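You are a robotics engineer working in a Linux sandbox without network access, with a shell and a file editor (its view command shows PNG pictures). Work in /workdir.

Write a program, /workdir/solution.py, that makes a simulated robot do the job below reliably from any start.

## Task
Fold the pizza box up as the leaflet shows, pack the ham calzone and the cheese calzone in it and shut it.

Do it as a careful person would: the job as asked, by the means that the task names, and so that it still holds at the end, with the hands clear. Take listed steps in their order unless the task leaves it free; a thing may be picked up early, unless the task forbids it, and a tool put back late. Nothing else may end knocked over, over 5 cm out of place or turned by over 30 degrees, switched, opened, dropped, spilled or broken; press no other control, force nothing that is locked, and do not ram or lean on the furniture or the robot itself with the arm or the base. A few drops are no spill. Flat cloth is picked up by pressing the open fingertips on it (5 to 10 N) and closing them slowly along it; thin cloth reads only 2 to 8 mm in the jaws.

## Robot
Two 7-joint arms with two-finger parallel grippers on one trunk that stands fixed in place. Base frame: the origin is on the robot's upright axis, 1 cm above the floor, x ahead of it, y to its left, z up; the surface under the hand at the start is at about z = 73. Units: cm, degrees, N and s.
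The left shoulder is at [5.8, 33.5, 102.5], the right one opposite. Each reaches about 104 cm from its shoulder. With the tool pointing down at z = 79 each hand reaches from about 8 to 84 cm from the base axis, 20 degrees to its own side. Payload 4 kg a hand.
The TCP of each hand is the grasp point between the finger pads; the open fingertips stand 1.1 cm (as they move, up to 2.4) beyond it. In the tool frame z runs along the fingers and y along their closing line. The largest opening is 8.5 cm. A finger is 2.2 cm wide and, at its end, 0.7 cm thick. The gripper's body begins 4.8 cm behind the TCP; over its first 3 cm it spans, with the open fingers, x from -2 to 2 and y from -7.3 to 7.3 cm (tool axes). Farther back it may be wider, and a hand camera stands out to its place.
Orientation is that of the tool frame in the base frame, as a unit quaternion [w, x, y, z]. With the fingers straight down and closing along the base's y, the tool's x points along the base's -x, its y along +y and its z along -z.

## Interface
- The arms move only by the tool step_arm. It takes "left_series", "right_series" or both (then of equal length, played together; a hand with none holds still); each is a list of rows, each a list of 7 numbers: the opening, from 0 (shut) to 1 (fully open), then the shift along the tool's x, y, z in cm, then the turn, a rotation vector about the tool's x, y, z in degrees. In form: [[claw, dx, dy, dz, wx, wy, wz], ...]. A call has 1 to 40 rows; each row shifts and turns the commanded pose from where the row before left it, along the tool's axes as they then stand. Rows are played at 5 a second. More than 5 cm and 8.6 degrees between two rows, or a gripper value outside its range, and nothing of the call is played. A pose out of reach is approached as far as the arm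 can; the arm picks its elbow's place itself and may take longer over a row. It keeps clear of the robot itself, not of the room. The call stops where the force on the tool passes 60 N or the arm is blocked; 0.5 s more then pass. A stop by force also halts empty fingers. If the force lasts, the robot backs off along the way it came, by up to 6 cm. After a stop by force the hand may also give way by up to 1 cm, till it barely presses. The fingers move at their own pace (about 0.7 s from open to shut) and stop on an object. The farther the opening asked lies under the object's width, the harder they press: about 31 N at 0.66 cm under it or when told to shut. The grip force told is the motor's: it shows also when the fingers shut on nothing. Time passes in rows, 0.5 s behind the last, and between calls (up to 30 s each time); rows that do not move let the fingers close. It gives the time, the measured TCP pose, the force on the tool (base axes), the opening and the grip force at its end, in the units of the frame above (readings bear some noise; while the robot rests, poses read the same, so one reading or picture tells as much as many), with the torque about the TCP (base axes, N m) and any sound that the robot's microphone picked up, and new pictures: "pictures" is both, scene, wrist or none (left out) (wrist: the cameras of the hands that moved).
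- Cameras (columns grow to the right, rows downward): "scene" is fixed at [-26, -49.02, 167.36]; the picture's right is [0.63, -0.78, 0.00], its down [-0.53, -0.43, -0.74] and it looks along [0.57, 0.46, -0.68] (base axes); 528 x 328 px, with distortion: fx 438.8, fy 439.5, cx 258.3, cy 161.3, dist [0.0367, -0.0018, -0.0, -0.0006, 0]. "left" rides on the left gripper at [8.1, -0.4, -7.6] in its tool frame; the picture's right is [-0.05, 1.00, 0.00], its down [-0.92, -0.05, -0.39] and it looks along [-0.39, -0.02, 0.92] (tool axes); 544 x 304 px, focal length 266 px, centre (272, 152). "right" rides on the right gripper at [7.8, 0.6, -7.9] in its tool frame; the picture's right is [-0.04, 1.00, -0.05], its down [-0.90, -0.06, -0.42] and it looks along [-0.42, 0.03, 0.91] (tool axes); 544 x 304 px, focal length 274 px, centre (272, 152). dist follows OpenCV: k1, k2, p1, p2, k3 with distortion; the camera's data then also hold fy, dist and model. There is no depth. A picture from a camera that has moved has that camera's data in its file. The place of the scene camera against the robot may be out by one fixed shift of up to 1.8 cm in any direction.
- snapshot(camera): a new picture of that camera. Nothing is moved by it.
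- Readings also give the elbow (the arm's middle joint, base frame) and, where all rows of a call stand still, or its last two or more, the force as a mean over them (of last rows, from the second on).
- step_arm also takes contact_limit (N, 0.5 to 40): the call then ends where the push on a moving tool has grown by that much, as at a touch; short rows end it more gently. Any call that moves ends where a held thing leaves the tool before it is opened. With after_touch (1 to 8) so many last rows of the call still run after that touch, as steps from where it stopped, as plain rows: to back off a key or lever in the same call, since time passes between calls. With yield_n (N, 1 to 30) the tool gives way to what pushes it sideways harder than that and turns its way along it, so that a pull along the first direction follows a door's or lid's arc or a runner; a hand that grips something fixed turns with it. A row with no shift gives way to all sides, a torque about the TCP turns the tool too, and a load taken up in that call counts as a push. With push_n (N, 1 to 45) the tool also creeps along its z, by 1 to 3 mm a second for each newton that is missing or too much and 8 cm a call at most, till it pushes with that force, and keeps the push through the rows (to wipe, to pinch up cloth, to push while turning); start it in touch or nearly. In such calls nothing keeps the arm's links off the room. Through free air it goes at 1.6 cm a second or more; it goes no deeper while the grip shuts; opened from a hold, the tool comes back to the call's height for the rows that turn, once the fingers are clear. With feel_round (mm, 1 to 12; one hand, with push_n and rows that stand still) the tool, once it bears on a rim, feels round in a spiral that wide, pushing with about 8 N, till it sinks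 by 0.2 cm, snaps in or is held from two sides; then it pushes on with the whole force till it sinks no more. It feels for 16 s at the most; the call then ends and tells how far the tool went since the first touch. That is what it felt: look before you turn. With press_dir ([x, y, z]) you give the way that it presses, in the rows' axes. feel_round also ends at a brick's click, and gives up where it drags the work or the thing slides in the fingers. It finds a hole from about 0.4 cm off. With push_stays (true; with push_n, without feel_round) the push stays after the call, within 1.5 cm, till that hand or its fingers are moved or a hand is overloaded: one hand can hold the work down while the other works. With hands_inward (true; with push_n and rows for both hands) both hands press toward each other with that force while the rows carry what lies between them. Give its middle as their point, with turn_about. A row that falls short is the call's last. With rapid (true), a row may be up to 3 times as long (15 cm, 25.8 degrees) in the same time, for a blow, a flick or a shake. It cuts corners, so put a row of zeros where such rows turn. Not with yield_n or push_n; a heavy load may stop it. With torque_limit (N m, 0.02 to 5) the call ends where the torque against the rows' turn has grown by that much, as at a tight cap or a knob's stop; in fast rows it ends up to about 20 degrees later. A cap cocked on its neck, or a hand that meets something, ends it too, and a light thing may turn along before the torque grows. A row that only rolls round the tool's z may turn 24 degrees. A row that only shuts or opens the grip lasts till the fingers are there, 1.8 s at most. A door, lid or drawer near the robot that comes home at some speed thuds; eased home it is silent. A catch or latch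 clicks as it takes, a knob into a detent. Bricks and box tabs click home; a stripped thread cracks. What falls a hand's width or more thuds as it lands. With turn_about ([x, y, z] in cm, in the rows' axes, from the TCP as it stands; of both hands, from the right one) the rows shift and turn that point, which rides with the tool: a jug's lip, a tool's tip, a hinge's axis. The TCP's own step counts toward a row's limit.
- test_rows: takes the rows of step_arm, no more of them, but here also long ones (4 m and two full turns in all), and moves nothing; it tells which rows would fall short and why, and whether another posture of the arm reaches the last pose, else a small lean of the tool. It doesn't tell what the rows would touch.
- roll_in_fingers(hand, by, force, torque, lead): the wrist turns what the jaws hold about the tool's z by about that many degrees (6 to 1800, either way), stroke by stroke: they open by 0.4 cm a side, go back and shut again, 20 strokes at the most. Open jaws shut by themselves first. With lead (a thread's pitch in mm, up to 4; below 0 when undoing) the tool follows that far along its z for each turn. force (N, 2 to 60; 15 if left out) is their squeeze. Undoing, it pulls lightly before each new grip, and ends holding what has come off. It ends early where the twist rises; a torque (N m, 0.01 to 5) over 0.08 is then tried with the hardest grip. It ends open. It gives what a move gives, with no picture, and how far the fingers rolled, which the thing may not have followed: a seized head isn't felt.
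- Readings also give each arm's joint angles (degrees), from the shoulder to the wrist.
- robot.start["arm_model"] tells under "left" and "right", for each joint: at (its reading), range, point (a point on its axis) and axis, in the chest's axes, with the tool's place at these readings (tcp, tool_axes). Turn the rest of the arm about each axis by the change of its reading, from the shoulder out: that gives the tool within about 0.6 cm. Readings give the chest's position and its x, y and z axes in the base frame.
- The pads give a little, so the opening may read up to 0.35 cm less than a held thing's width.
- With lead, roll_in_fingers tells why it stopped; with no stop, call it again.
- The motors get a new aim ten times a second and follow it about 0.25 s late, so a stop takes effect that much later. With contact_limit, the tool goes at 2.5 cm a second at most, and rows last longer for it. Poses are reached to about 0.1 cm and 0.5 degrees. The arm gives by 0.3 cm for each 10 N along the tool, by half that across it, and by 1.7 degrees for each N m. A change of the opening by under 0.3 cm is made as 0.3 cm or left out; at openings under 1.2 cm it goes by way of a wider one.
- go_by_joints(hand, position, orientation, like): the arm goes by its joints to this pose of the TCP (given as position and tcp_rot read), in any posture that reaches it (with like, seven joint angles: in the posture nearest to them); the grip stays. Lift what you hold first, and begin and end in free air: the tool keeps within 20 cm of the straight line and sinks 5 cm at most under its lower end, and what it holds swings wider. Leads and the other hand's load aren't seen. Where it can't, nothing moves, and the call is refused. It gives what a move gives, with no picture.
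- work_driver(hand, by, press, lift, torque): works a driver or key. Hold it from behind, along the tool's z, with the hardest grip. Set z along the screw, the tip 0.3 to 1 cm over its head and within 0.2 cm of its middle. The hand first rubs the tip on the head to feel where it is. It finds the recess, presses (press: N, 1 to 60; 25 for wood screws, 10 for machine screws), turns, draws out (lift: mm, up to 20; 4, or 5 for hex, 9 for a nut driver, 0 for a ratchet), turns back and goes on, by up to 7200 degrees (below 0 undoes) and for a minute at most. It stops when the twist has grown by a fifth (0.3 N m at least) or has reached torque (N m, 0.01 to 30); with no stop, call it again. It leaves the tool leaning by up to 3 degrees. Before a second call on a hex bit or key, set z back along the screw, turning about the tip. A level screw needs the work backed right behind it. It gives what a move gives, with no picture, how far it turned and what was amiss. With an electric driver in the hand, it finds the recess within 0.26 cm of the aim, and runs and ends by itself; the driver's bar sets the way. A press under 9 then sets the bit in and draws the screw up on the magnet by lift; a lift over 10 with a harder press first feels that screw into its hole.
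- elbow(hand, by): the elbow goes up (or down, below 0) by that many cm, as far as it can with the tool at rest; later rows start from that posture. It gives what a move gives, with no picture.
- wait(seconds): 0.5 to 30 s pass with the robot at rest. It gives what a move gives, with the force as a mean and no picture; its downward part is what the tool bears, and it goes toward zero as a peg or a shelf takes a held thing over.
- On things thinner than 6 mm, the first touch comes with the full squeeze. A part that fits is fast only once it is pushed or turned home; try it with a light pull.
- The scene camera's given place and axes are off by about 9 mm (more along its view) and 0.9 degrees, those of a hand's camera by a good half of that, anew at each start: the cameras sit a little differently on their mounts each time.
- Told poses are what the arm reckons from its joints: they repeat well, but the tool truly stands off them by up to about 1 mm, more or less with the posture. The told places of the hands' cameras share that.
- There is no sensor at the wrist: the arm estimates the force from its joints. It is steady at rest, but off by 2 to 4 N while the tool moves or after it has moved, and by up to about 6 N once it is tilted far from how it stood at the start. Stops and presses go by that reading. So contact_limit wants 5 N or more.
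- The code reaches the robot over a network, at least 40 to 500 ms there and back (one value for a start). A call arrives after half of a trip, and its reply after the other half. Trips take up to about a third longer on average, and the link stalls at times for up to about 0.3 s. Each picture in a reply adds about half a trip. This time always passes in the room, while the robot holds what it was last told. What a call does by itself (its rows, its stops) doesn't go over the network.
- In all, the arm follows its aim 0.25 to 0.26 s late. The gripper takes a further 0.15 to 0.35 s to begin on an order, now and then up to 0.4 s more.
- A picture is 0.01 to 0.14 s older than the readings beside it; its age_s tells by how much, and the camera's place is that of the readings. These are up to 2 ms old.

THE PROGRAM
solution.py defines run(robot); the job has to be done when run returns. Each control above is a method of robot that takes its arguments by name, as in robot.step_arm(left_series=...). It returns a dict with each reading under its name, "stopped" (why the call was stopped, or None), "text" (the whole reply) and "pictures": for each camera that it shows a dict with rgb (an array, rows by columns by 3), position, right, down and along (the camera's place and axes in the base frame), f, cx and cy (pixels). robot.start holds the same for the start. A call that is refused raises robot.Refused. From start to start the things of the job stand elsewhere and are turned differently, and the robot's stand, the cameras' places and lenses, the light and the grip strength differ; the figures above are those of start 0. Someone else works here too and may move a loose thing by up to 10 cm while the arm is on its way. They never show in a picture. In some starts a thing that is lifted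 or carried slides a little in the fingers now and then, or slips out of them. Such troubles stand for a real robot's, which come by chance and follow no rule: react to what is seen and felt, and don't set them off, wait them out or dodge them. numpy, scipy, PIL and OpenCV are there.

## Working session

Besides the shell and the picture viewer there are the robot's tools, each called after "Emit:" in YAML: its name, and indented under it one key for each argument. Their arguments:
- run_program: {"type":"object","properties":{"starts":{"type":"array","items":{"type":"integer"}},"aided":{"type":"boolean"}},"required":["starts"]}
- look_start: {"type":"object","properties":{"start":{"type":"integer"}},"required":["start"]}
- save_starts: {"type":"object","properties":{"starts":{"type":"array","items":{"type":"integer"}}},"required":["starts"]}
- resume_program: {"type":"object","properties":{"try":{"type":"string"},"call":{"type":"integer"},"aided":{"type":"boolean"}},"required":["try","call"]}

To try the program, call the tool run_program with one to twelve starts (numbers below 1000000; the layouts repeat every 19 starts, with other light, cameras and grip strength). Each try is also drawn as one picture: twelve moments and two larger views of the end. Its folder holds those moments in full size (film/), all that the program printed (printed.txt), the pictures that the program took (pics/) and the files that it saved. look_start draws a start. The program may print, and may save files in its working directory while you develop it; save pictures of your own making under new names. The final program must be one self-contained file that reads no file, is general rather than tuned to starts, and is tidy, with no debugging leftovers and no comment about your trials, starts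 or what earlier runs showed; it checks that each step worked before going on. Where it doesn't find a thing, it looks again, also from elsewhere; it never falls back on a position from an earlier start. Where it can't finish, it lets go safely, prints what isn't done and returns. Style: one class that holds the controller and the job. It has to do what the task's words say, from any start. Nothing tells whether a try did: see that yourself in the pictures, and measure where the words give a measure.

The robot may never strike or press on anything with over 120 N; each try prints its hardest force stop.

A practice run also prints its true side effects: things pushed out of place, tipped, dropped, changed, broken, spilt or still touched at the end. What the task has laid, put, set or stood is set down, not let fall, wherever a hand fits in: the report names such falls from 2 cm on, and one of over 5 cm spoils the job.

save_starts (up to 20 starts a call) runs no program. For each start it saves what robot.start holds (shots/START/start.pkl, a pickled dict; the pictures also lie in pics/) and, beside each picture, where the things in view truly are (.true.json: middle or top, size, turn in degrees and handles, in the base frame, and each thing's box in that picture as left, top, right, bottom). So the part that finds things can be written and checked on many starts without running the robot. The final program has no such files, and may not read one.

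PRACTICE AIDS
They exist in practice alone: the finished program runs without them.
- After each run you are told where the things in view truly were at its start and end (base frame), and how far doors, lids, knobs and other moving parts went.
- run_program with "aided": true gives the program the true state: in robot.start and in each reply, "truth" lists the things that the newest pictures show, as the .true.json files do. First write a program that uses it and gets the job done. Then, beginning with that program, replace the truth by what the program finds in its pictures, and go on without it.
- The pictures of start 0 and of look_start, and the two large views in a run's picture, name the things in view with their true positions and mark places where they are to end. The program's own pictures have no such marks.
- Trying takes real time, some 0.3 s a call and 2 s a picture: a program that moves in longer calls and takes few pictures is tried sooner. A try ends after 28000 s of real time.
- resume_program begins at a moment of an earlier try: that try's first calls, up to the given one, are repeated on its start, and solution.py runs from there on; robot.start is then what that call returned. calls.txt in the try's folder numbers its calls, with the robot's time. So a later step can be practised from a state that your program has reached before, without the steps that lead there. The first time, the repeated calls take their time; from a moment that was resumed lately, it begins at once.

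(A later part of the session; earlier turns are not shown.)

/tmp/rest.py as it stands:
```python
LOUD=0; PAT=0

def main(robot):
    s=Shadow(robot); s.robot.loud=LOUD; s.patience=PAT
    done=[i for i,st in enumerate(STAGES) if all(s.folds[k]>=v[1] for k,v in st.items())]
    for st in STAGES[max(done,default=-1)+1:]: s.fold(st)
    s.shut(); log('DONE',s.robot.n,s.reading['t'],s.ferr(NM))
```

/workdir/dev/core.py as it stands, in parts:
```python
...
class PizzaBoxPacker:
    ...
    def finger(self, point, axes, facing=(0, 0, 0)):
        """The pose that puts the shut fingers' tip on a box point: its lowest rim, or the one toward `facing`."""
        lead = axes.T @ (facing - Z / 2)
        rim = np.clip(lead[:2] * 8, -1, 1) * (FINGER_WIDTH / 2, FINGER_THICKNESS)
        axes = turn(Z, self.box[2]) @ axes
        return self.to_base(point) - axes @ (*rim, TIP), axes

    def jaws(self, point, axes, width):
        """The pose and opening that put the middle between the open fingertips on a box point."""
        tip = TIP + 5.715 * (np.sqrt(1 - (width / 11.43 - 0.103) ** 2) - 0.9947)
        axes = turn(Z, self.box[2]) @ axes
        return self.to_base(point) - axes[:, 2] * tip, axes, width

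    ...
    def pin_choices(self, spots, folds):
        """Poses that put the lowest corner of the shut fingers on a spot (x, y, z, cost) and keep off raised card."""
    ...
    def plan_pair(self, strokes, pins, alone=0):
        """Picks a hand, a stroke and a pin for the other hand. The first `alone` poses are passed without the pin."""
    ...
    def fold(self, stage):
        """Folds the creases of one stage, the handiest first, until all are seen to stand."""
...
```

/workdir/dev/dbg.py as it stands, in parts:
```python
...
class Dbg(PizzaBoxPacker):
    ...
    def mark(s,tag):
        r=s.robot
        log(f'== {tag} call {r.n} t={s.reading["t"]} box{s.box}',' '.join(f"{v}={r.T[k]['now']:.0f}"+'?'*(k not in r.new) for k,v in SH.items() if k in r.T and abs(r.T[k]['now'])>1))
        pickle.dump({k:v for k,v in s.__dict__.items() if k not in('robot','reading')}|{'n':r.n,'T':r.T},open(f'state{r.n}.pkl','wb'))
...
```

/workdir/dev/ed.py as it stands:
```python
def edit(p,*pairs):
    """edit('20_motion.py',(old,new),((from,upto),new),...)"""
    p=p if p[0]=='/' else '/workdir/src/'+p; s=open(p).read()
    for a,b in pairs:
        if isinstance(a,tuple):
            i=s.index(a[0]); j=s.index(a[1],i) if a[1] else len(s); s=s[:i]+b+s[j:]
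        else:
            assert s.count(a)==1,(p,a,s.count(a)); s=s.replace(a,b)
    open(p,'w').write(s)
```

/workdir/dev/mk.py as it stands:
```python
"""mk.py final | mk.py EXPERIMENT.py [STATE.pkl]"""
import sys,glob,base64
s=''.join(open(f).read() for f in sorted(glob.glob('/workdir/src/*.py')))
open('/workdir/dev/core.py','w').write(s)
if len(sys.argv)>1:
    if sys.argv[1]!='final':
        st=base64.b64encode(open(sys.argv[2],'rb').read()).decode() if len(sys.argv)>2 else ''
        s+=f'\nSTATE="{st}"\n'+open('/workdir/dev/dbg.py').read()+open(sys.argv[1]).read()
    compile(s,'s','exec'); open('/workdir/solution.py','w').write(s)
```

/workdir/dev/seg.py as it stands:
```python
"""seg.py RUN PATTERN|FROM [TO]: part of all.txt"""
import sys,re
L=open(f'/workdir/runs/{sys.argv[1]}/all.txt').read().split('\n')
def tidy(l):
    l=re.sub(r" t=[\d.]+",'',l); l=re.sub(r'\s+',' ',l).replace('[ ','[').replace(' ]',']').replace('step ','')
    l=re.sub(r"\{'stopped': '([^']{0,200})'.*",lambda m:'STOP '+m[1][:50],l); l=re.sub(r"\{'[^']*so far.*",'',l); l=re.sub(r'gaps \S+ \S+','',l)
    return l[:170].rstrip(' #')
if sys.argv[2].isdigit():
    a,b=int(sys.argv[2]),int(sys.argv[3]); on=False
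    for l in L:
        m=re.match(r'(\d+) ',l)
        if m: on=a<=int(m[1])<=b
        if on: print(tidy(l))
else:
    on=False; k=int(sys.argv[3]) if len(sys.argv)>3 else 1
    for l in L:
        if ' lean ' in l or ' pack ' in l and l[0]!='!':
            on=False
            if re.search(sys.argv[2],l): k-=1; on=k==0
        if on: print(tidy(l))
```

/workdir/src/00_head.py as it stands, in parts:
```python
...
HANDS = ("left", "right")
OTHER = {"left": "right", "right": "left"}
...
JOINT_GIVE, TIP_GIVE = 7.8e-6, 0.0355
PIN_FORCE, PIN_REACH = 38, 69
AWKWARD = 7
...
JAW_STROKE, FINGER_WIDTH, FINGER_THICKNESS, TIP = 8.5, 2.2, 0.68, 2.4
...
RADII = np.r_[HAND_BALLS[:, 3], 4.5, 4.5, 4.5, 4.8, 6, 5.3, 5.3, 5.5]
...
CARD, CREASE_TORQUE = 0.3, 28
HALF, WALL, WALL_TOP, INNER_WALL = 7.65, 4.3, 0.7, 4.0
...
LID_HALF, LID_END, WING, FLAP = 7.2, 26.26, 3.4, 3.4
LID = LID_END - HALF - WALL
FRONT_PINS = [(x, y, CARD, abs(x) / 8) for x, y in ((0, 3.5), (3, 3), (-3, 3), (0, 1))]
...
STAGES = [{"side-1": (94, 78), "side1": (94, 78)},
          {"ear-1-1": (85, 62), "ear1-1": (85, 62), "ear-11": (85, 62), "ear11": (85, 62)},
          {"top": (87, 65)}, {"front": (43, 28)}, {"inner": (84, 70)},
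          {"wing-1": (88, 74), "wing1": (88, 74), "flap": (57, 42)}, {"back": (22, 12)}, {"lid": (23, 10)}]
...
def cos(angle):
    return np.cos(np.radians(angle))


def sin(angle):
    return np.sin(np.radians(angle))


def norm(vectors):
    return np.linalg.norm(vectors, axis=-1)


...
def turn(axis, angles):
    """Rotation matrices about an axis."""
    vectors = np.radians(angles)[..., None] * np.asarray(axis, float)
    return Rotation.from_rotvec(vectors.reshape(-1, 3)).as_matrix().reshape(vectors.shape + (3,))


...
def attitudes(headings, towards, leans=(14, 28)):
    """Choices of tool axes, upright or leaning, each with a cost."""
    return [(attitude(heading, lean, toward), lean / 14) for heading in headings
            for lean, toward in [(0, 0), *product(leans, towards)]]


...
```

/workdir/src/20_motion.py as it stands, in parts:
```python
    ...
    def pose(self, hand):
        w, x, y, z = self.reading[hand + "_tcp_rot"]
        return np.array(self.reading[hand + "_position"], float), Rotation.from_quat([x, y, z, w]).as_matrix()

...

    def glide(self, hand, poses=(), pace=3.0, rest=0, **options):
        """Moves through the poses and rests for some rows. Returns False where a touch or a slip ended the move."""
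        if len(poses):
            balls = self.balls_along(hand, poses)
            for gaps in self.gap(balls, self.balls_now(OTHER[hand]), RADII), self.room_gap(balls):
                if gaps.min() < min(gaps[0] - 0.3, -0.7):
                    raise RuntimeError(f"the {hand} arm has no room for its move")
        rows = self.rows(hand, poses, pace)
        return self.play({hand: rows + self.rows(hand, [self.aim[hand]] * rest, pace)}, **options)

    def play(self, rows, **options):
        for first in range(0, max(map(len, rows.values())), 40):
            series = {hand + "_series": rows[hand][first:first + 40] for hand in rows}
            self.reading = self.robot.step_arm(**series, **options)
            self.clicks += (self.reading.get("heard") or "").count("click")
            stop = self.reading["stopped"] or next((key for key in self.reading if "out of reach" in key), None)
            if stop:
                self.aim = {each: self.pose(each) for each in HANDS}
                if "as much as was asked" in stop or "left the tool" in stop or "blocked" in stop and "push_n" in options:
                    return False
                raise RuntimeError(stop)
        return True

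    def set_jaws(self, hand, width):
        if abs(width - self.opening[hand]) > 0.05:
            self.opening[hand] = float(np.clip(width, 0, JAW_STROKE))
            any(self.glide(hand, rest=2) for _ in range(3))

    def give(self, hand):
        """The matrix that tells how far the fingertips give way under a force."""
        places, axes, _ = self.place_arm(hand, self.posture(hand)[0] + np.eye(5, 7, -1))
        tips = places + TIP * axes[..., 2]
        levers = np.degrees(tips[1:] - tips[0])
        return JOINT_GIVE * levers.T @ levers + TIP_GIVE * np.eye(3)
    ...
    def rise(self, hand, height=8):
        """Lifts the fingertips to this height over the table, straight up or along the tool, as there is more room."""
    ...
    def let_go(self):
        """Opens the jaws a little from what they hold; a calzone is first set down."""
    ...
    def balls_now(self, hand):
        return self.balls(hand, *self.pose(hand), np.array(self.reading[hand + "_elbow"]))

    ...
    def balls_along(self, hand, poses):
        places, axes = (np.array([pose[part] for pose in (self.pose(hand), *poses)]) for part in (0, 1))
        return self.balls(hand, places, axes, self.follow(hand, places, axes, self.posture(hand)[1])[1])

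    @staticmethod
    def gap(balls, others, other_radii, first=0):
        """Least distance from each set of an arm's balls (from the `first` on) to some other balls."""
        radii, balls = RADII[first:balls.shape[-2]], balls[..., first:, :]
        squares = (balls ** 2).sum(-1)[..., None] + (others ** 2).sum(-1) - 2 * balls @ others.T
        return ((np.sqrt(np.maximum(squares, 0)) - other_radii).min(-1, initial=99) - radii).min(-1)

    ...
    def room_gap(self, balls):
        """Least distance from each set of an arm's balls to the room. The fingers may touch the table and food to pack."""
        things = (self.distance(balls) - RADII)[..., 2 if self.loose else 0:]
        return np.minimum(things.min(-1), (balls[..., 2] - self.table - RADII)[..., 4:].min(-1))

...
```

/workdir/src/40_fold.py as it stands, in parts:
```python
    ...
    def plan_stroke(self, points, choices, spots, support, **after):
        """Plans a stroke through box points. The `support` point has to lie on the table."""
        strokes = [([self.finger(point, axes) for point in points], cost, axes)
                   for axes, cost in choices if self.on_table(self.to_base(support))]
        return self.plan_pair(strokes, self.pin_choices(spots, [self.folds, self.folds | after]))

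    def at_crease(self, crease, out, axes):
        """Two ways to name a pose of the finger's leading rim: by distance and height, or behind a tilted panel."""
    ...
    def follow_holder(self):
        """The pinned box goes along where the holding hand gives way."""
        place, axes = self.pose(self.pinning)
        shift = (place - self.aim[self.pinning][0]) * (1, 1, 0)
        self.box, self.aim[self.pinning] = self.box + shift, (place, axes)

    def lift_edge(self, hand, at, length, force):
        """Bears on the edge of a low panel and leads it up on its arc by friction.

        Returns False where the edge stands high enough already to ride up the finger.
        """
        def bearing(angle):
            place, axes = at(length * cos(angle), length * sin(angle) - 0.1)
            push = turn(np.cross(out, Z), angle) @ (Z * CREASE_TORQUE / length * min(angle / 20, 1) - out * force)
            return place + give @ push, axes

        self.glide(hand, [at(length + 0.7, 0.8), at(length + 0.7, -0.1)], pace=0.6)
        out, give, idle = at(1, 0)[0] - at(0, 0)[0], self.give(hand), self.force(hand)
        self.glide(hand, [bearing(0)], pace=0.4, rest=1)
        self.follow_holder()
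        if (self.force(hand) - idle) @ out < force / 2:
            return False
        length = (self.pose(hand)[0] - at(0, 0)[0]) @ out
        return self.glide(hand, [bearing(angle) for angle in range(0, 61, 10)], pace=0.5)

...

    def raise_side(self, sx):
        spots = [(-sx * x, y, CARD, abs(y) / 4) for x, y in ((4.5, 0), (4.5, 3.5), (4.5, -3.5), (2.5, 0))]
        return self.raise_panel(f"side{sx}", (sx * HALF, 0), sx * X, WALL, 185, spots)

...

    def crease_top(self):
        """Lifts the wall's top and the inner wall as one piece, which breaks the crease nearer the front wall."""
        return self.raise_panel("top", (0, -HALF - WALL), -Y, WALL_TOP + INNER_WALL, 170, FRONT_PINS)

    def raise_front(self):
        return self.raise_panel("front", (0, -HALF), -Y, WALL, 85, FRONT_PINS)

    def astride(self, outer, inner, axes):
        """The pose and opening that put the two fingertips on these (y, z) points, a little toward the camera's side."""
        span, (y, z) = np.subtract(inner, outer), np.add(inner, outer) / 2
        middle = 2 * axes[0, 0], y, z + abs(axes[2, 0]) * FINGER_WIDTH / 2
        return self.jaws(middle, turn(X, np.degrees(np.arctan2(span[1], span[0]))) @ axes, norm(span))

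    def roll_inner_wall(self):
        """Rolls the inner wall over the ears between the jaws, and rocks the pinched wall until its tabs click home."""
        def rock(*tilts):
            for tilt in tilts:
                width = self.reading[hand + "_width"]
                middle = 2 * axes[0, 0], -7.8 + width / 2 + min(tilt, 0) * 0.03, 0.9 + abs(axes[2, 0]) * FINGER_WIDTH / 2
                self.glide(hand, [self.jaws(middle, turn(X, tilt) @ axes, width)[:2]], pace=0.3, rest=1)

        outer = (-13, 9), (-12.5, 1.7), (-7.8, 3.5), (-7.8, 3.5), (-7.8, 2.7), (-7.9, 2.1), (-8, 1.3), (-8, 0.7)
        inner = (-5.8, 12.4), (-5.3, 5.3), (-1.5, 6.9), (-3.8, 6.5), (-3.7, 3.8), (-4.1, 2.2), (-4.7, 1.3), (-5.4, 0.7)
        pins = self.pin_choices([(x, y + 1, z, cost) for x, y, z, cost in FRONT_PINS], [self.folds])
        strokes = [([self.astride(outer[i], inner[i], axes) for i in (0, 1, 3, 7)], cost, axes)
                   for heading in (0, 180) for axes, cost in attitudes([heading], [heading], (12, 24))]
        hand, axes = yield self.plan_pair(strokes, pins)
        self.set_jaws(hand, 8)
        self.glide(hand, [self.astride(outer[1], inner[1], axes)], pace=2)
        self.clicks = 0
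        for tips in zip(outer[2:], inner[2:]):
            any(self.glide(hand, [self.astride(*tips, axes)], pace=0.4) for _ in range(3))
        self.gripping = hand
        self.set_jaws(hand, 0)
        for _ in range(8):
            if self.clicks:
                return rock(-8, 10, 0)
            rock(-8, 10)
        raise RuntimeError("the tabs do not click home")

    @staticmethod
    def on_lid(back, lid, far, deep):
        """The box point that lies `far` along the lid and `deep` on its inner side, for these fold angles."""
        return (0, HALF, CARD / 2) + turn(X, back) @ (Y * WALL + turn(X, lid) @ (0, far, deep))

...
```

```bash
cd /workdir && python3 dev/seg.py 070_start52 76 104 | cut -c1-120; python3 dev/seg.py 070_start52 17 44 | cut -c1-110 | grep -v snap; cat dev/dbg.py dev/rest.py; ls runs/070_start52 runs/070_start52/film
```

```text
76 r[12.7 0.5 0.4] F[16 -4 4]
77 r[9.3 0. 2.7] F[0 1 -1]
78 r[13.7 0.7 2.7] F[0 0 0]
79 r[13.7 0.7 0.2] F[0 0 1]
80 r[12.8 0.6 0.3] F[19 -1 1]
81 r[9.1 -0.1 2.5] F[-1 1 -1] # piz[46.4 36.9 74.9 -68. 0.]
82 r[13.6 0.7 2.7] F[0 1 0]
83 r[13.7 0.7 0.3] F[0 1 0]
84 r[10.2 0.2 0.7] F[1 1 0]
85 r[5.2 0.7 0.5] F[-1 1 1]
86 r[10.9 0.6 7.5] F[0 1 0]
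87 l[-4.1 2.2 1.5] F[1 1 -1]
88 l[-4.1 2.3 8.] F[-1 0 -2]
89 go_b r[28.8 -29.5 11.6] F[0 1 1]
90 go_b l[1.2 -4.8 20.5] F[-2 2 0]
91 snap t=None
 inspect 91 0.74 err[-0. -0.1 0.6] LS=89/89 RS=18/0 RFE=-43/0 RBE=-43/0
91 raise_panel side1 r c5.1 lean 28 14
92 go_b l[-4.2 2.3 8.6] F[0 0 0]
93 snap t=None
 track 93 0.81 moved[0.4 -0.1 -0.5] err[0.2 0.3 0.1]
94 l[-4.5 2.1 1.3] F[1 -1 0]
95 l[-4.5 1.9 0.4] F[-1 -2 37]
96 go_b r[13.7 0.4 8.3] F[0 1 1]
97 snap t=None
98 snap t=None
 track 98 0.69 moved[-0.3 -0.2 0.1] err[0.2 -0.1 0.4]
99 r[14. 0.6 1.9] F[-1 0 0]
100 r[13.8 0.6 0.2] F[-2 1 0]
101 r[11.3 0.2 0.5] F[0 1 0]
102 r[5.3 0.6 0.5] F[-1 0 1]
103 r[10.8 0.5 7.4] F[0 0 0]
104 l[-4.6 2.2 1.3] F[-1 0 -1]
17 l[0. 0.1 0.6] F[-2 0 -1] # STOP stopped in row 13 (left hand): the force on the to
18 l[0. 0.1 8.] F[-1 1 -1]
survey 18 box[52.3 36.9 -87.3] err[0.1 0.1 0.3] table 74.77/74.75
18 raise_panel side-1 l c5.0 lean 0 26
19 go_b l[-11.7 10.3 11.6] F[0 1 -1]
20 go_b r[4.7 -2.4 8.7] F[0 2 0]
 track 21 0.98 moved[-0.1 0.2 -0.2] err[-0.1 0. 0.1]
22 r[4.8 -2.1 1.5] F[0 0 0]
23 r[5. -2.3 0.4] F[4 -2 22]
24 r[5. -2.3 0.4] F[3 -2 29]
25 go_b l[-13.8 0.1 8.] F[-1 1 -2]
 track 27 0.98 moved[0.2 -0. 0.1] err[-0. 0.2 0.2]
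28 l[-14. -0. 1.5] F[-2 0 0]
29 l[-13.7 -0.1 0.] F[-1 -1 2]
30 l[-12.9 0. 0.1] F[-20 0 3]
31 l[-10.7 0.1 3.8] F[-15 0 16] # LS=60 piz[52.2 36.8 74.9 -88. 0.]
32 l[-13.7 -0. 2.4] F[-1 -1 0] # LS=27
33 l[-13.7 -0. 0.] F[-1 1 2]
34 l[-12.5 0. 0.1] F[-15 0 5]
35 l[-9.4 -0.2 2.3] F[-6 1 -3] # LS=82
36 l[-13.6 0. 2.4] F[-1 -1 -1] # LS=40
37 l[-13.6 -0. 0.1] F[-1 0 2]
38 l[-11.6 0. 0.] F[-5 0 2] # LS=49
39 l[-5.4 -0. 1.4] F[-5 -8 23] # LS=161 LFE=-79 LBE=-79
40 l[-10.8 -0. 7.] F[-1 0 -2] # LS=89 LFE=-41 LBE=-41
41 r[4.8 -2.6 1.2] F[-1 1 0]
42 r[4.8 -2.6 8.] F[-1 1 0]
!! 42 the work is out of reach < perform perform take_places
43 go_b r[36.9 -24.2 11.6] F[0 0 -1]
44 go_b l[3.3 -4.1 20.4] F[-1 1 -2]

import pickle, base64, traceback, time
np.set_printoptions(precision=1,suppress=True,linewidth=200)
_log=open('log.txt','w'); _all=open('all.txt','w')
def log(*a,both=True):
    for f in (_log,_all) if both else (_all,): f.write(' '.join(map(str,a))+'\n'); f.flush()
SH={'left side':'LS','right side':'RS','left front ear':'LFE','right front ear':'RFE','left back ear':'LBE','right back ear':'RBE','front wall':'FW','wall top':'WT','inner wall':'IW','back wall':'BW','lid':'LID','left lid wing':'LW','right lid wing':'RW','lid flap':'FL'}
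class Spy:
    def __init__(s,r): s.r=r; s.start=r.start; s.Refused=r.Refused; s.n=0; s.T={}; s.shown={}; s.job=None; s.loud=False; s.see(r.start)
    def see(s,rep):
        s.new={t['name'].replace('pizza box ',''):t for t in rep.get('truth') or []}; s.T.update(s.new)
    def changes(s):
        out=[]
        for k,v in SH.items():
            if k in s.new and abs(s.new[k]['now']-s.shown.get(k,0))>1.5: s.shown[k]=s.new[k]['now']; out.append(f"{v}={s.shown[k]:.0f}")
        for k in ('pizza box','ham calzone','cheese calzone'):
            b=s.new.get(k)
            if b:
                v=np.array([*b['centre'],b['yaw'],b['tilt']])
                if (abs(v-s.shown.get(k,0))>[.15,.15,.15,1.5,1.5]).any(): s.shown[k]=v; out.append(f'{k[:3]}{v}')
        return ' '.join(out)
    def __getattr__(s,name):
        def call(**kw):
            g=''
            if name=='go_by_joints':
                j=s.job; h=kw['hand']; B=j.balls(h,*j.place_arm(h,np.linspace(j.posture(h)[0],kw['like'],12))); O=j.balls_now(OTHER[h])
                g='gaps '+' '.join(f'{v[0]:.1f}/{v.min():.1f}/{v[-1]:.1f}' for v in (j.gap(B,O[k:],RADII[k:],k) for k in (0,14)))
            try: rep=getattr(s.r,name)(**kw)
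            except s.Refused as e: log('REFUSED',name,g or str(e)[:150]); raise
            s.n+=1; s.see(rep); j=s.job; out=f"{s.n} {name[:4]} t={rep.get('t')}"
            for h in HANDS:
                if (h+'_series' in kw or kw.get('hand')==h) and h+'_position' in rep:
                    R=Rotation.from_quat(np.roll(rep[h+'_tcp_rot'],-1)).as_matrix(); p=np.array(rep[h+'_position']); w=rep[h+'_width']
                    tip=TIP+5.715*(np.sqrt(1-(w/11.43-0.103)**2)-0.9947)
                    out+=f" {h[0]}{j.to_box(p+R[:,2]*tip)} F{np.round(rep[h+'_wrist_force']@turn(Z,j.box[2])).astype(int)}"+(f" w{w} g{rep[h+'_finger_force']:.0f}" if w>0.05 else '')
            if j.pinning and j.pinning+'_position' in rep:
                d=(rep[j.pinning+'_position']-j.aim[j.pinning][0])@turn(Z,j.box[2])
                if abs(d-s.shown.get('d',0)).max()>.15: s.shown['d']=d; out+=f' pin{d}'
            ex={k:v for k,v in rep.items() if k not in ('text','taken','t','truth','pictures','chest position','chest axes','head pan, tilt') and v is not None and not k.startswith(('left_','right_'))}
            ex={k[:150]:str(v)[:90] for k,v in ex.items() if 'stopped in' not in k and 'joints allow' not in k}
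            log(out,g,'#',s.changes(),ex or '',both=s.loud or any('so far' not in k and 'left the tool' not in v and not ('changed by as much' in v and s.n<25) for k,v in ex.items()))
            return rep
        return call
class Dbg(PizzaBoxPacker):
    loose=packed=[]; slipped_at=None
    def __init__(s,robot):
        spy=Spy(robot); spy.job=s
        if STATE:
            d=pickle.loads(base64.b64decode(STATE)); spy.n=d.pop('n'); spy.T=d.pop('T')|spy.T; s.__dict__.update(d); s.robot=spy
            s.reading=spy.wait(seconds=0.5)
        else: super().__init__(spy)
    def mark(s,tag):
        r=s.robot
        log(f'== {tag} call {r.n} t={s.reading["t"]} box{s.box}',' '.join(f"{v}={r.T[k]['now']:.0f}"+'?'*(k not in r.new) for k,v in SH.items() if k in r.T and abs(r.T[k]['now'])>1))
        pickle.dump({k:v for k,v in s.__dict__.items() if k not in('robot','reading')}|{'n':r.n,'T':r.T},open(f'state{r.n}.pkl','wb'))
    def snap(s,*cams):
        for c in cams or ('scene',): s.robot.snapshot(camera=c)
    def true_box(s):
        T=s.robot.new; b=s.robot.T['pizza box']; c=np.array(b['centre'][:2]); yaw=b['yaw']
        P={'left side':(-7.65,0),'right side':(7.65,0),'front wall':(0,-7.65),'back wall':(0,7.65)}
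        A=np.array([v for k,v in P.items() if k in T]+[(0,0)]); B=np.array([T[k]['pivot'][:2] for k in P if k in T]+[c])
        if len(A)>3:
            yaw=np.degrees(np.angle((((B-B.mean(0))@[1,1j])*((A-A.mean(0))@[1,-1j])).sum())); c=B.mean(0)-turn(Z,yaw)[:2,:2]@A.mean(0)
        return np.array([*c,yaw])
class Stop(Exception): pass
class Shadow(Dbg):
    patience=0
    def err(s):
        if 'pizza box' not in s.robot.new: return '[?]'
        d=(s.box-s.true_box()+180)%360-180; d[:2]=(d*(1,1,0)@turn(Z,s.box[2]))[:2]; return str(d)
    def ferr(s,names=None):
        T=s.robot.new; return ' '.join(f"{SH[v]}={s.folds[k]:.0f}/{T[v]['now']:.0f}" for k,v in NM.items() if v in T and (k in (names or ()) or abs(s.folds[k]-T[v]['now'])>8))
    def note(s,e):
        tb=traceback.extract_tb(e.__traceback__); log('!!',s.robot.n,str(e)[:110],'<',' '.join(f.name for f in tb[1:]))
        s.patience-='work is out of reach' not in str(e)
        if s.patience<0: s.snap('scene'); raise Stop()
        return e
    def fit_box(s,views,**k):
        s.share=super().fit_box(views,**k); return s.share
    def view(s,*a):
        v=super().view(*a)
        if len(a)<2 or not a[1]: pickle.dump((s.reading|{'pictures':None},s.robot.new,s.true_box(),{k:x for k,x in s.__dict__.items() if k not in('robot','reading','last') and not callable(x)}),open(f'view{s.robot.n}.pkl','wb'))
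        return v
    def track_box(s,hands):
        b=s.box.copy()
        try: super().track_box(hands)
        finally: log(f'  track {s.robot.n} {s.share:.2f} moved{s.box-b} err{s.err()}',both=s.share<.55 or 'pizza box' in s.robot.new and (abs((s.box-s.true_box()+180)%360-180)>(.4,.4,1.5)).any())
    def inspect(s,creases=()):
        try: return super().inspect(creases)
        finally: log(f'  inspect {s.robot.n} {s.share:.2f} err{s.err()}',s.ferr(creases)); s.save()
    def save(s):
        r=s.robot; pickle.dump({k:v for k,v in s.__dict__.items() if k not in('robot','reading','last','patience') and not callable(v)}|{'n':r.n,'T':r.T},open(f'state{r.n}.pkl','wb'))
    def survey(s,p):
        super().survey(p); T=s.robot.T
        log(f'survey {s.robot.n} box{s.box} err{s.err()} table {s.table:.2f}/{T["pizza box"]["centre"][2]-.15:.2f}'); s.save()
    def perform(s,step,plan=None):
        plan=plan or next(step); L=step.gi_frame.f_locals
        ln=lambda a:f'{np.degrees(np.arccos(min(1,-a[2,2]))):.0f}'
        if plan.cost<np.inf: log(s.robot.n,step.__name__,*[L[k] for k in ('name','sx','sy') if k in L],L['way'][-1] if 'way' in L else '',plan.hand[0],f'c{plan.cost:.1f} lean',ln(plan.poses[-1][1]),ln(plan.pin.pose[1]) if plan.pin else '')
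        super().perform(step,plan)
    def pack_one(s,plan):
        c,berth=plan.calzone,plan.berth
        if plan.cost<np.inf: log(s.robot.n,'pack',c.place,c.yaw,berth[0],plan.hand[0],f'c{plan.cost:.1f} l{np.degrees(np.arccos(-plan.tag[0][2,2])):.0f} spin{plan.tag[1]:.0f} h{plan.tag[2]}')
        super().pack_one(plan)
NM={'side-1':'left side','side1':'right side','ear-1-1':'left front ear','ear1-1':'right front ear','ear-11':'left back ear','ear11':'right back ear','front':'front wall','top':'wall top','inner':'inner wall','back':'back wall','lid':'lid','wing-1':'left lid wing','wing1':'right lid wing','flap':'lid flap'}
def run(robot):
    try: main(robot)
    except Stop: pass
    except Exception: log('\n'.join(l[:160] for l in traceback.format_exc().split('\n') if '^^' not in l)[-700:])

def main(robot):
    s=Shadow(robot); s.robot.loud=LOUD; s.patience=PAT
    done=[i for i,st in enumerate(STAGES) if all(s.folds[k]>=v[1] for k,v in st.items())]
    for st in STAGES[max(done,default=-1)+1:]: s.fold(st)
    s.pack(); s.shut(); log('DONE',s.robot.n,s.reading['t'],s.ferr(NM))
runs/070_start52:
all.txt
calls.txt
film
film.png
log.txt
pics
printed.txt
solution.py
state108.pkl
state125.pkl
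state146.pkl
state163.pkl
state18.pkl
state184.pkl
state45.pkl
state58.pkl
state91.pkl
view108.pkl
view110.pkl
view114.pkl
view115.pkl
view12.pkl
view125.pkl
view127.pkl
view131.pkl
view132.pkl
view146.pkl
view148.pkl
view15.pkl
view152.pkl
view153.pkl
view163.pkl
view165.pkl
view169.pkl
view170.pkl
view184.pkl
view21.pkl
view26.pkl
view27.pkl
view4.pkl
view45.pkl
view47.pkl
view49.pkl
view58.pkl
view6.pkl
view60.pkl
view64.pkl
view65.pkl
view8.pkl
view91.pkl
view93.pkl
view97.pkl
view98.pkl

runs/070_start52/film:
00_0s.png
01_34s.png
02_53s.png
03_76s.png
04_96s.png
05_132s.png
06_162s.png
07_202s.png
08_242s.png
09_306s.png
10_359s.png
11_432s.png
```

```bash
cd /workdir/dev && cat ed.py && cat > /tmp/e1.py <<'EOF'
from ed import edit
edit('00_head.py',
 ('{"top": (87, 65)}, {"front": (43, 28)}, {"inner": (84, 70)},','{"front": (43, 28)}, {"top": (38, 20)}, {"inner": (84, 70)},'),
 ('PIN_FORCE, PIN_REACH = 38, 69','PIN_FORCE, PIN_REACH, HARDEST_PUSH = 38, 69, 40'))
edit('20_motion.py',
 (('    def glide(self','    def set_jaws'),'''    def glide(self, hand, poses=(), pace=3.0, rest=0, **options):
        """Moves through the poses and rests for some rows. Returns False where a touch or a slip ended the move."""
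        if len(poses):
            balls = self.balls_along(hand, poses)
            for gaps in self.gap(balls, self.balls_now(OTHER[hand]), RADII), self.room_gap(balls):
                if gaps.min() < min(gaps[0] - 0.3, -0.7):
                    raise RuntimeError(f"the {hand} arm has no room for its move")
        rows = self.rows(hand, poses, pace)
        rows += self.rows(hand, [self.aim[hand]] * rest, pace)
        for first in range(0, len(rows), 40):
            self.reading = self.robot.step_arm(**{hand + "_series": rows[first:first + 40]}, **options)
            self.clicks += (self.reading.get("heard") or "").count("click")
            stop = self.reading["stopped"]
            if stop:
                self.aim = {each: self.pose(each) for each in HANDS}
                if "as much as was asked" in stop or "left the tool" in stop or "blocked" in stop and "push_n" in options:
                    return False
                raise RuntimeError(stop)
        if any("out of reach" in key for key in self.reading):
            goal, self.aim[hand] = self.aim[hand][0], self.pose(hand)
            if norm(goal - self.aim[hand][0]) > 1.5:
                raise RuntimeError(f"the {hand} arm falls short")
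        return True

    def stroke(self, hand, poses, pace=0.5, rest=0):
        """Moves slowly through poses on or near the card, and gives up where the hand meets something hard."""
        if not self.glide(hand, poses, pace, rest, contact_limit=HARDEST_PUSH):
            if "left the tool" not in self.reading["stopped"]:
                raise RuntimeError(f"something is in the {hand} hand's way")
            nearest = np.argmin([norm(pose[0] - self.aim[hand][0]) for pose in poses])
            self.stroke(hand, poses[nearest:], pace, rest)

'''))
edit('40_fold.py',
 (('    def lift_edge(self','    def raise_side'),'''    def lift_edge(self, hand, at, length, vigour):
        """Bears on the edge of a low panel and leads it up on its arc by friction; a long one lightly, lest it buckle.

        Returns False where the edge stands high enough already to ride up the finger.
        """
        def bearing(angle, force, depth=0.1):
            place, axes = at(length * cos(angle), length * sin(angle) - depth)
            push = turn(np.cross(out, Z), angle) @ (Z * CREASE_TORQUE / length * min(angle / 20, 1) - out * force)
            return place + give @ push, axes

        idle, force, depth = self.force(hand), min(65 / length, 18) * vigour, 0.15 * vigour ** 2
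        self.stroke(hand, [at(length + 0.7, 0.8), at(length + 0.7, -depth)])
        out, give = at(1, 0)[0] - at(0, 0)[0], self.give(hand)
        self.stroke(hand, [bearing(0, max(force, 16), depth)], pace=0.4, rest=1)
        self.follow_holder()
        if (self.force(hand) - idle) @ (out - Z / 2) < max(force, 16) / 2:
            return False
        length = (self.pose(hand)[0] - at(0, 0)[0]) @ out
        self.stroke(hand, [bearing(angle, force) for angle in range(0, 61, 10)])
        return True

    def raise_panel(self, name, crease, out, length, peak, spots):
        """Lifts a flat panel until the finger gets behind it, then bends it over to `peak` degrees."""
        keys = (length + 2, 8), (length + 2, 0), (length / 2 * cos(peak), max(length * sin(peak), 1.5))
        heading = np.degrees(np.arctan2(out[1], out[0]))
        choices = attitudes((heading, heading + 180), (heading - 90, heading + 90))
        hand, axes = yield self.plan_stroke([np.r_[crease, high] + out * far for far, high in keys], choices, spots,
                                            np.r_[crease, 0] + out, **{name: min(peak, 80)})
        at, behind = self.at_crease(crease, out, axes)
        self.stroke(hand, [at(length + 1, 6.5), at(length + 1, 1.5)])
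        for vigour in (1, 1, 1.15, 1.3, 1.5, 1.5):
            if not self.lift_edge(hand, at, length, vigour):
                break
            self.stroke(hand, [at(length * 0.7, length * 0.9), at(length + 0.7, length * 0.55)])
        else:
            raise RuntimeError("the finger finds no hold on the card's edge")
        self.stroke(hand, [behind(angle, length - 0.9) for angle in np.linspace(45, peak, 9)], rest=10)
        self.stroke(hand, [*(behind(angle, length - 0.6) for angle in np.linspace(peak, 70, 5)),
                           at(length / 2, max(length + 1.5, 7))])

'''),
 (('    def crease_top(self','    @staticmethod\n    def on_lid'),'''    def raise_front(self):
        return self.raise_panel("front", (0, -HALF), -Y, FRONT, 90, FRONT_PINS)

    def astride(self, outer, inner, axes):
        """The pose and opening that put the two fingertips on these (y, z) points, a little toward the camera's side."""
        span, (y, z) = np.subtract(inner, outer), np.add(inner, outer) / 2
        middle = 2 * axes[0, 0], y, z + abs(axes[2, 0]) * FINGER_WIDTH / 2
        return self.jaws(middle, turn(X, np.degrees(np.arctan2(span[1], span[0]))) @ axes, norm(span))

    def plan_astride(self, keys):
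        """Plans a stroke of the open jaws across the front wall."""
        strokes = [([self.astride(*tips, axes) for tips in keys], cost, axes)
                   for heading in (0, 180) for axes, cost in attitudes([heading], [heading], (12, 24))]
        spots = [(x, y + 1, z, cost) for x, y, z, cost in FRONT_PINS]
        return self.plan_pair(strokes, self.pin_choices(spots, [self.folds]))

    def crease_top(self):
        """Pinches the upright front down to the wall's top and swings the wall out, which breaks that crease alone."""
        def pinching(angle):
            tip = -HALF - WALL * cos(angle), CARD + 0.1 + WALL * sin(angle)
            return self.astride(tip, tip, axes)

        lead = [((-16.5, high), (-9, high)) for high in (10, 3.5)]
        for angle, inner in ((40, -8.6), (55, -8.4), (70, -7.5), (90, -6.5)):
            lead.append(((-HALF - 0.3 - FRONT * cos(angle), FRONT * sin(angle) - 2), (inner, FRONT * sin(angle) - 2)))
        lead.append(((-8.2, WALL + CARD + 0.2), (-6.9, WALL + CARD + 0.2)))
        hand, axes = yield self.plan_astride([lead[0], lead[-1], ((-12, 1), (-12, 1))])
        self.set_jaws(hand, 7.5)
        self.stroke(hand, [self.astride(*tips, axes) for tips in lead])
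        self.gripping = hand
        self.stroke(hand, [pinching(90)], rest=5)
        if self.reading[hand + "_width"] < 0.05:
            raise RuntimeError("the jaws miss the front wall")
        self.stroke(hand, [pinching(angle) for angle in range(80, 0, -15)], rest=8)
        self.stroke(hand, [pinching(angle) for angle in (20, 35, 48)])
        self.let_go()
        self.rise(hand, 10)

    def roll_inner_wall(self):
        """Rolls the inner wall over the ears between the jaws, and rocks the pinched wall until its tabs click home."""
        def rock(*tilts):
            for tilt in tilts:
                width = self.reading[hand + "_width"]
                middle = 2 * axes[0, 0], -7.8 + width / 2 + min(tilt, 0) * 0.03, 0.9 + abs(axes[2, 0]) * FINGER_WIDTH / 2
                self.stroke(hand, [self.jaws(middle, turn(X, tilt) @ axes, width)[:2]], pace=0.3, rest=1)

        shut = [(tip, tip) for tip in ((-16, 10), (-16, 5), (-11.7, 6.2), (-9.3, 6.8), (-7, 6.6), (-5.2, 5.6), (-4.3, 4.8))]
        outer = (-9.5, 4.9), (-9.3, 3.3), (-7.8, 2.7), (-7.9, 2.1), (-8, 1.3), (-8, 0.7)
        inner = (-4, 4.7), (-3.9, 4.2), (-3.7, 3.8), (-4.1, 2.2), (-4.7, 1.3), (-5.4, 0.7)
        keys = [*shut, *zip(outer, inner)]
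        hand, axes = yield self.plan_astride([keys[i] for i in (0, 6, 9, 12)])
        self.clicks = 0
        self.stroke(hand, [self.astride(*tips, axes) for tips in keys])
        self.gripping = hand
        self.set_jaws(hand, 0)
        for _ in range(8):
            if self.clicks:
                return rock(-8, 10, 0)
            rock(-8, 10)
        raise RuntimeError("the tabs do not click home")

'''))
edit('00_head.py',('LID = LID_END - HALF - WALL','LID, FRONT = LID_END - HALF - WALL, WALL + WALL_TOP + INNER_WALL'))
EOF
PYTHONPATH=. python3 /tmp/e1.py; cd ..; grep -n "self.play\|left the tool" src/*.py; cat > dev/x1.py <<'EOF'
class X1(Shadow):
    def stroke(s,hand,poses,pace=0.5,rest=0):
        for i,p in enumerate(poses): super().stroke(hand,[p],pace,rest*(i==len(poses)-1))
def main(robot):
    s=X1(robot); s.patience=0
    for st in STAGES[2:5]: s.fold(st)
    s.mark('end')
EOF
python3 dev/mk.py dev/x1.py runs/070_start41/state119.pkl
```

```text
def edit(p,*pairs):
    """edit('20_motion.py',(old,new),((from,upto),new),...)"""
    p=p if p[0]=='/' else '/workdir/src/'+p; s=open(p).read()
    for a,b in pairs:
        if isinstance(a,tuple):
            i=s.index(a[0]); j=s.index(a[1],i) if a[1] else len(s); s=s[:i]+b+s[j:]
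        else:
            assert s.count(a)==1,(p,a,s.count(a)); s=s.replace(a,b)
    open(p,'w').write(s)
src/20_motion.py:40:                if "as much as was asked" in stop or "left the tool" in stop or "blocked" in stop and "push_n" in options:
src/20_motion.py:52:            if "left the tool" not in self.reading["stopped"]:
```

Emit:
resume_program:
  try: "070_start41"
  call: 119
  aided: true

```text
start 41: the program ran to its end; ended at 570 s after 178 calls; force stops 0; side effects: none; picture: runs/071_start41/film.png
truly, at the start (base frame, cm): pizza box middle [55.8, 29.1, 73.8], turned -25.0 degrees; ham calzone middle [76.3, 6.2, 75.9], turned -60.0 degrees; pizza box inside top [55.8, 29.2, 74.0], turned -25.0 degrees; cheese calzone middle [83.7, 8.6, 75.9], turned -70.0 degrees; pizza box left back ear middle [50.9, 42.0, 73.8], turned to 0.0 degrees (shut 90.0, open 0.0); pizza box left side middle [46.8, 33.2, 73.8], turned to 0.0 degrees (shut 90.0, open 0.0); pizza box back wall middle [59.9, 38.0, 73.8], turned to -0.0 degrees (shut 90.0, open 0.0); pizza box left lid wing middle [55.8, 50.4, 73.8], turned to 0.0 degrees (shut 90.0, open 0.0); pizza box left front ear middle [42.7, 24.0, 73.8], turned to -0.0 degrees (shut 90.0, open 0.0); pizza box lid middle [63.7, 46.5, 73.8], turned to 0.0 degrees (shut 90.0, open 0.0); pizza box front wall middle [51.7, 20.1, 73.8], turned to -0.0 degrees (shut 90.0, open 0.0); pizza box inner wall middle [49.6, 15.6, 73.8], turned to 0.0 degrees (shut 90.0, open 0.0); pizza box right back ear middle [68.7, 33.9, 73.8], turned to 0.0 degrees (shut 90.0, open 0.0); pizza box right side middle [64.7, 25.0, 73.8], turned to 0.0 degrees (shut 90.0, open 0.0); pizza box wall top middle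 [50.6, 17.9, 73.8], turned to 0.0 degrees (shut 90.0, open 0.0); pizza box right lid wing middle [71.9, 43.0, 73.8], turned to 0.0 degrees (shut 90.0, open 0.0)
truly, at the end (base frame, cm): pizza box middle [50.7, 20.6, 73.9], turned 5.0 degrees; ham calzone middle [76.3, 6.2, 75.9], turned -60.0 degrees; pizza box inside top [50.7, 20.7, 74.0], turned 5.0 degrees; cheese calzone middle [83.7, 8.6, 75.9], turned -70.0 degrees; pizza box wall top middle [51.4, 13.2, 78.2], turned to 81.9 degrees (shut 90.0, open 0.0); pizza box inner wall middle [51.3, 13.6, 76.1], turned to 97.0 degrees (shut 90.0, open 0.0); pizza box front wall middle [51.4, 12.9, 76.0], turned to 89.4 degrees (shut 90.0, open 0.0); pizza box left side middle [43.0, 19.9, 76.0], turned to 88.8 degrees (shut 90.0, open 0.0); pizza box right side middle [58.4, 21.2, 76.0], turned to 88.8 degrees (shut 90.0, open 0.0); pizza box left back ear middle [44.8, 27.6, 76.0], turned to 86.0 degrees (shut 90.0, open 0.0); pizza box right back ear middle [55.3, 28.5, 76.0], turned to 85.6 degrees (shut 90.0, open 0.0); pizza box back wall middle [49.8, 30.3, 73.9], turned to 0.0 degrees (shut 90.0, open 0.0); pizza box lid middle [49.0, 39.6, 73.9], turned to -0.0 degrees (shut 90.0, open 0.0); pizza box left lid wing middle [40.2, 39.1, 73.9], turned to 0.1 degrees (shut 90.0, open 0.0); pizza box right lid wing middle [57.8, 40.7, 73.9], turned to 0.0 degrees (shut 90.0, open 0.0); baking board middle [81.5, 7.6, 74.2], turned -70.0 degrees
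truly, parts that move: pizza box left back ear turns from 90 (shut) to 0 (open) degrees: 0 at the start, -71.7 to 155.2 on the way, 86 at the end; pizza box left side turns from 90 (shut) to 0 (open) degrees: 0 at the start, 0 to 158.8 on the way, 88.8 at the end; pizza box back wall turns from 90 (shut) to 0 (open) degrees: -0 at the start, -0 to -0 on the way, 0 at the end; pizza box left lid wing turns from 90 (shut) to 0 (open) degrees: 0 at the start, 0 to 0.1 on the way, 0.1 at the end; pizza box left front ear turns from 90 (shut) to 0 (open) degrees: -0 at the start, -71.7 to 151.1 on the way, 89.5 at the end; pizza box lid turns from 90 (shut) to 0 (open) degrees: 0 at the start, 0 to 0 on the way, -0 at the end; pizza box front wall turns from 90 (shut) to 0 (open) degrees: -0 at the start, -0 to 90.9 on the way, 89.4 at the end; pizza box inner wall turns from 90 (shut) to 0 (open) degrees: 0 at the start, -1.5 to 108 on the way, 97 at the end
```

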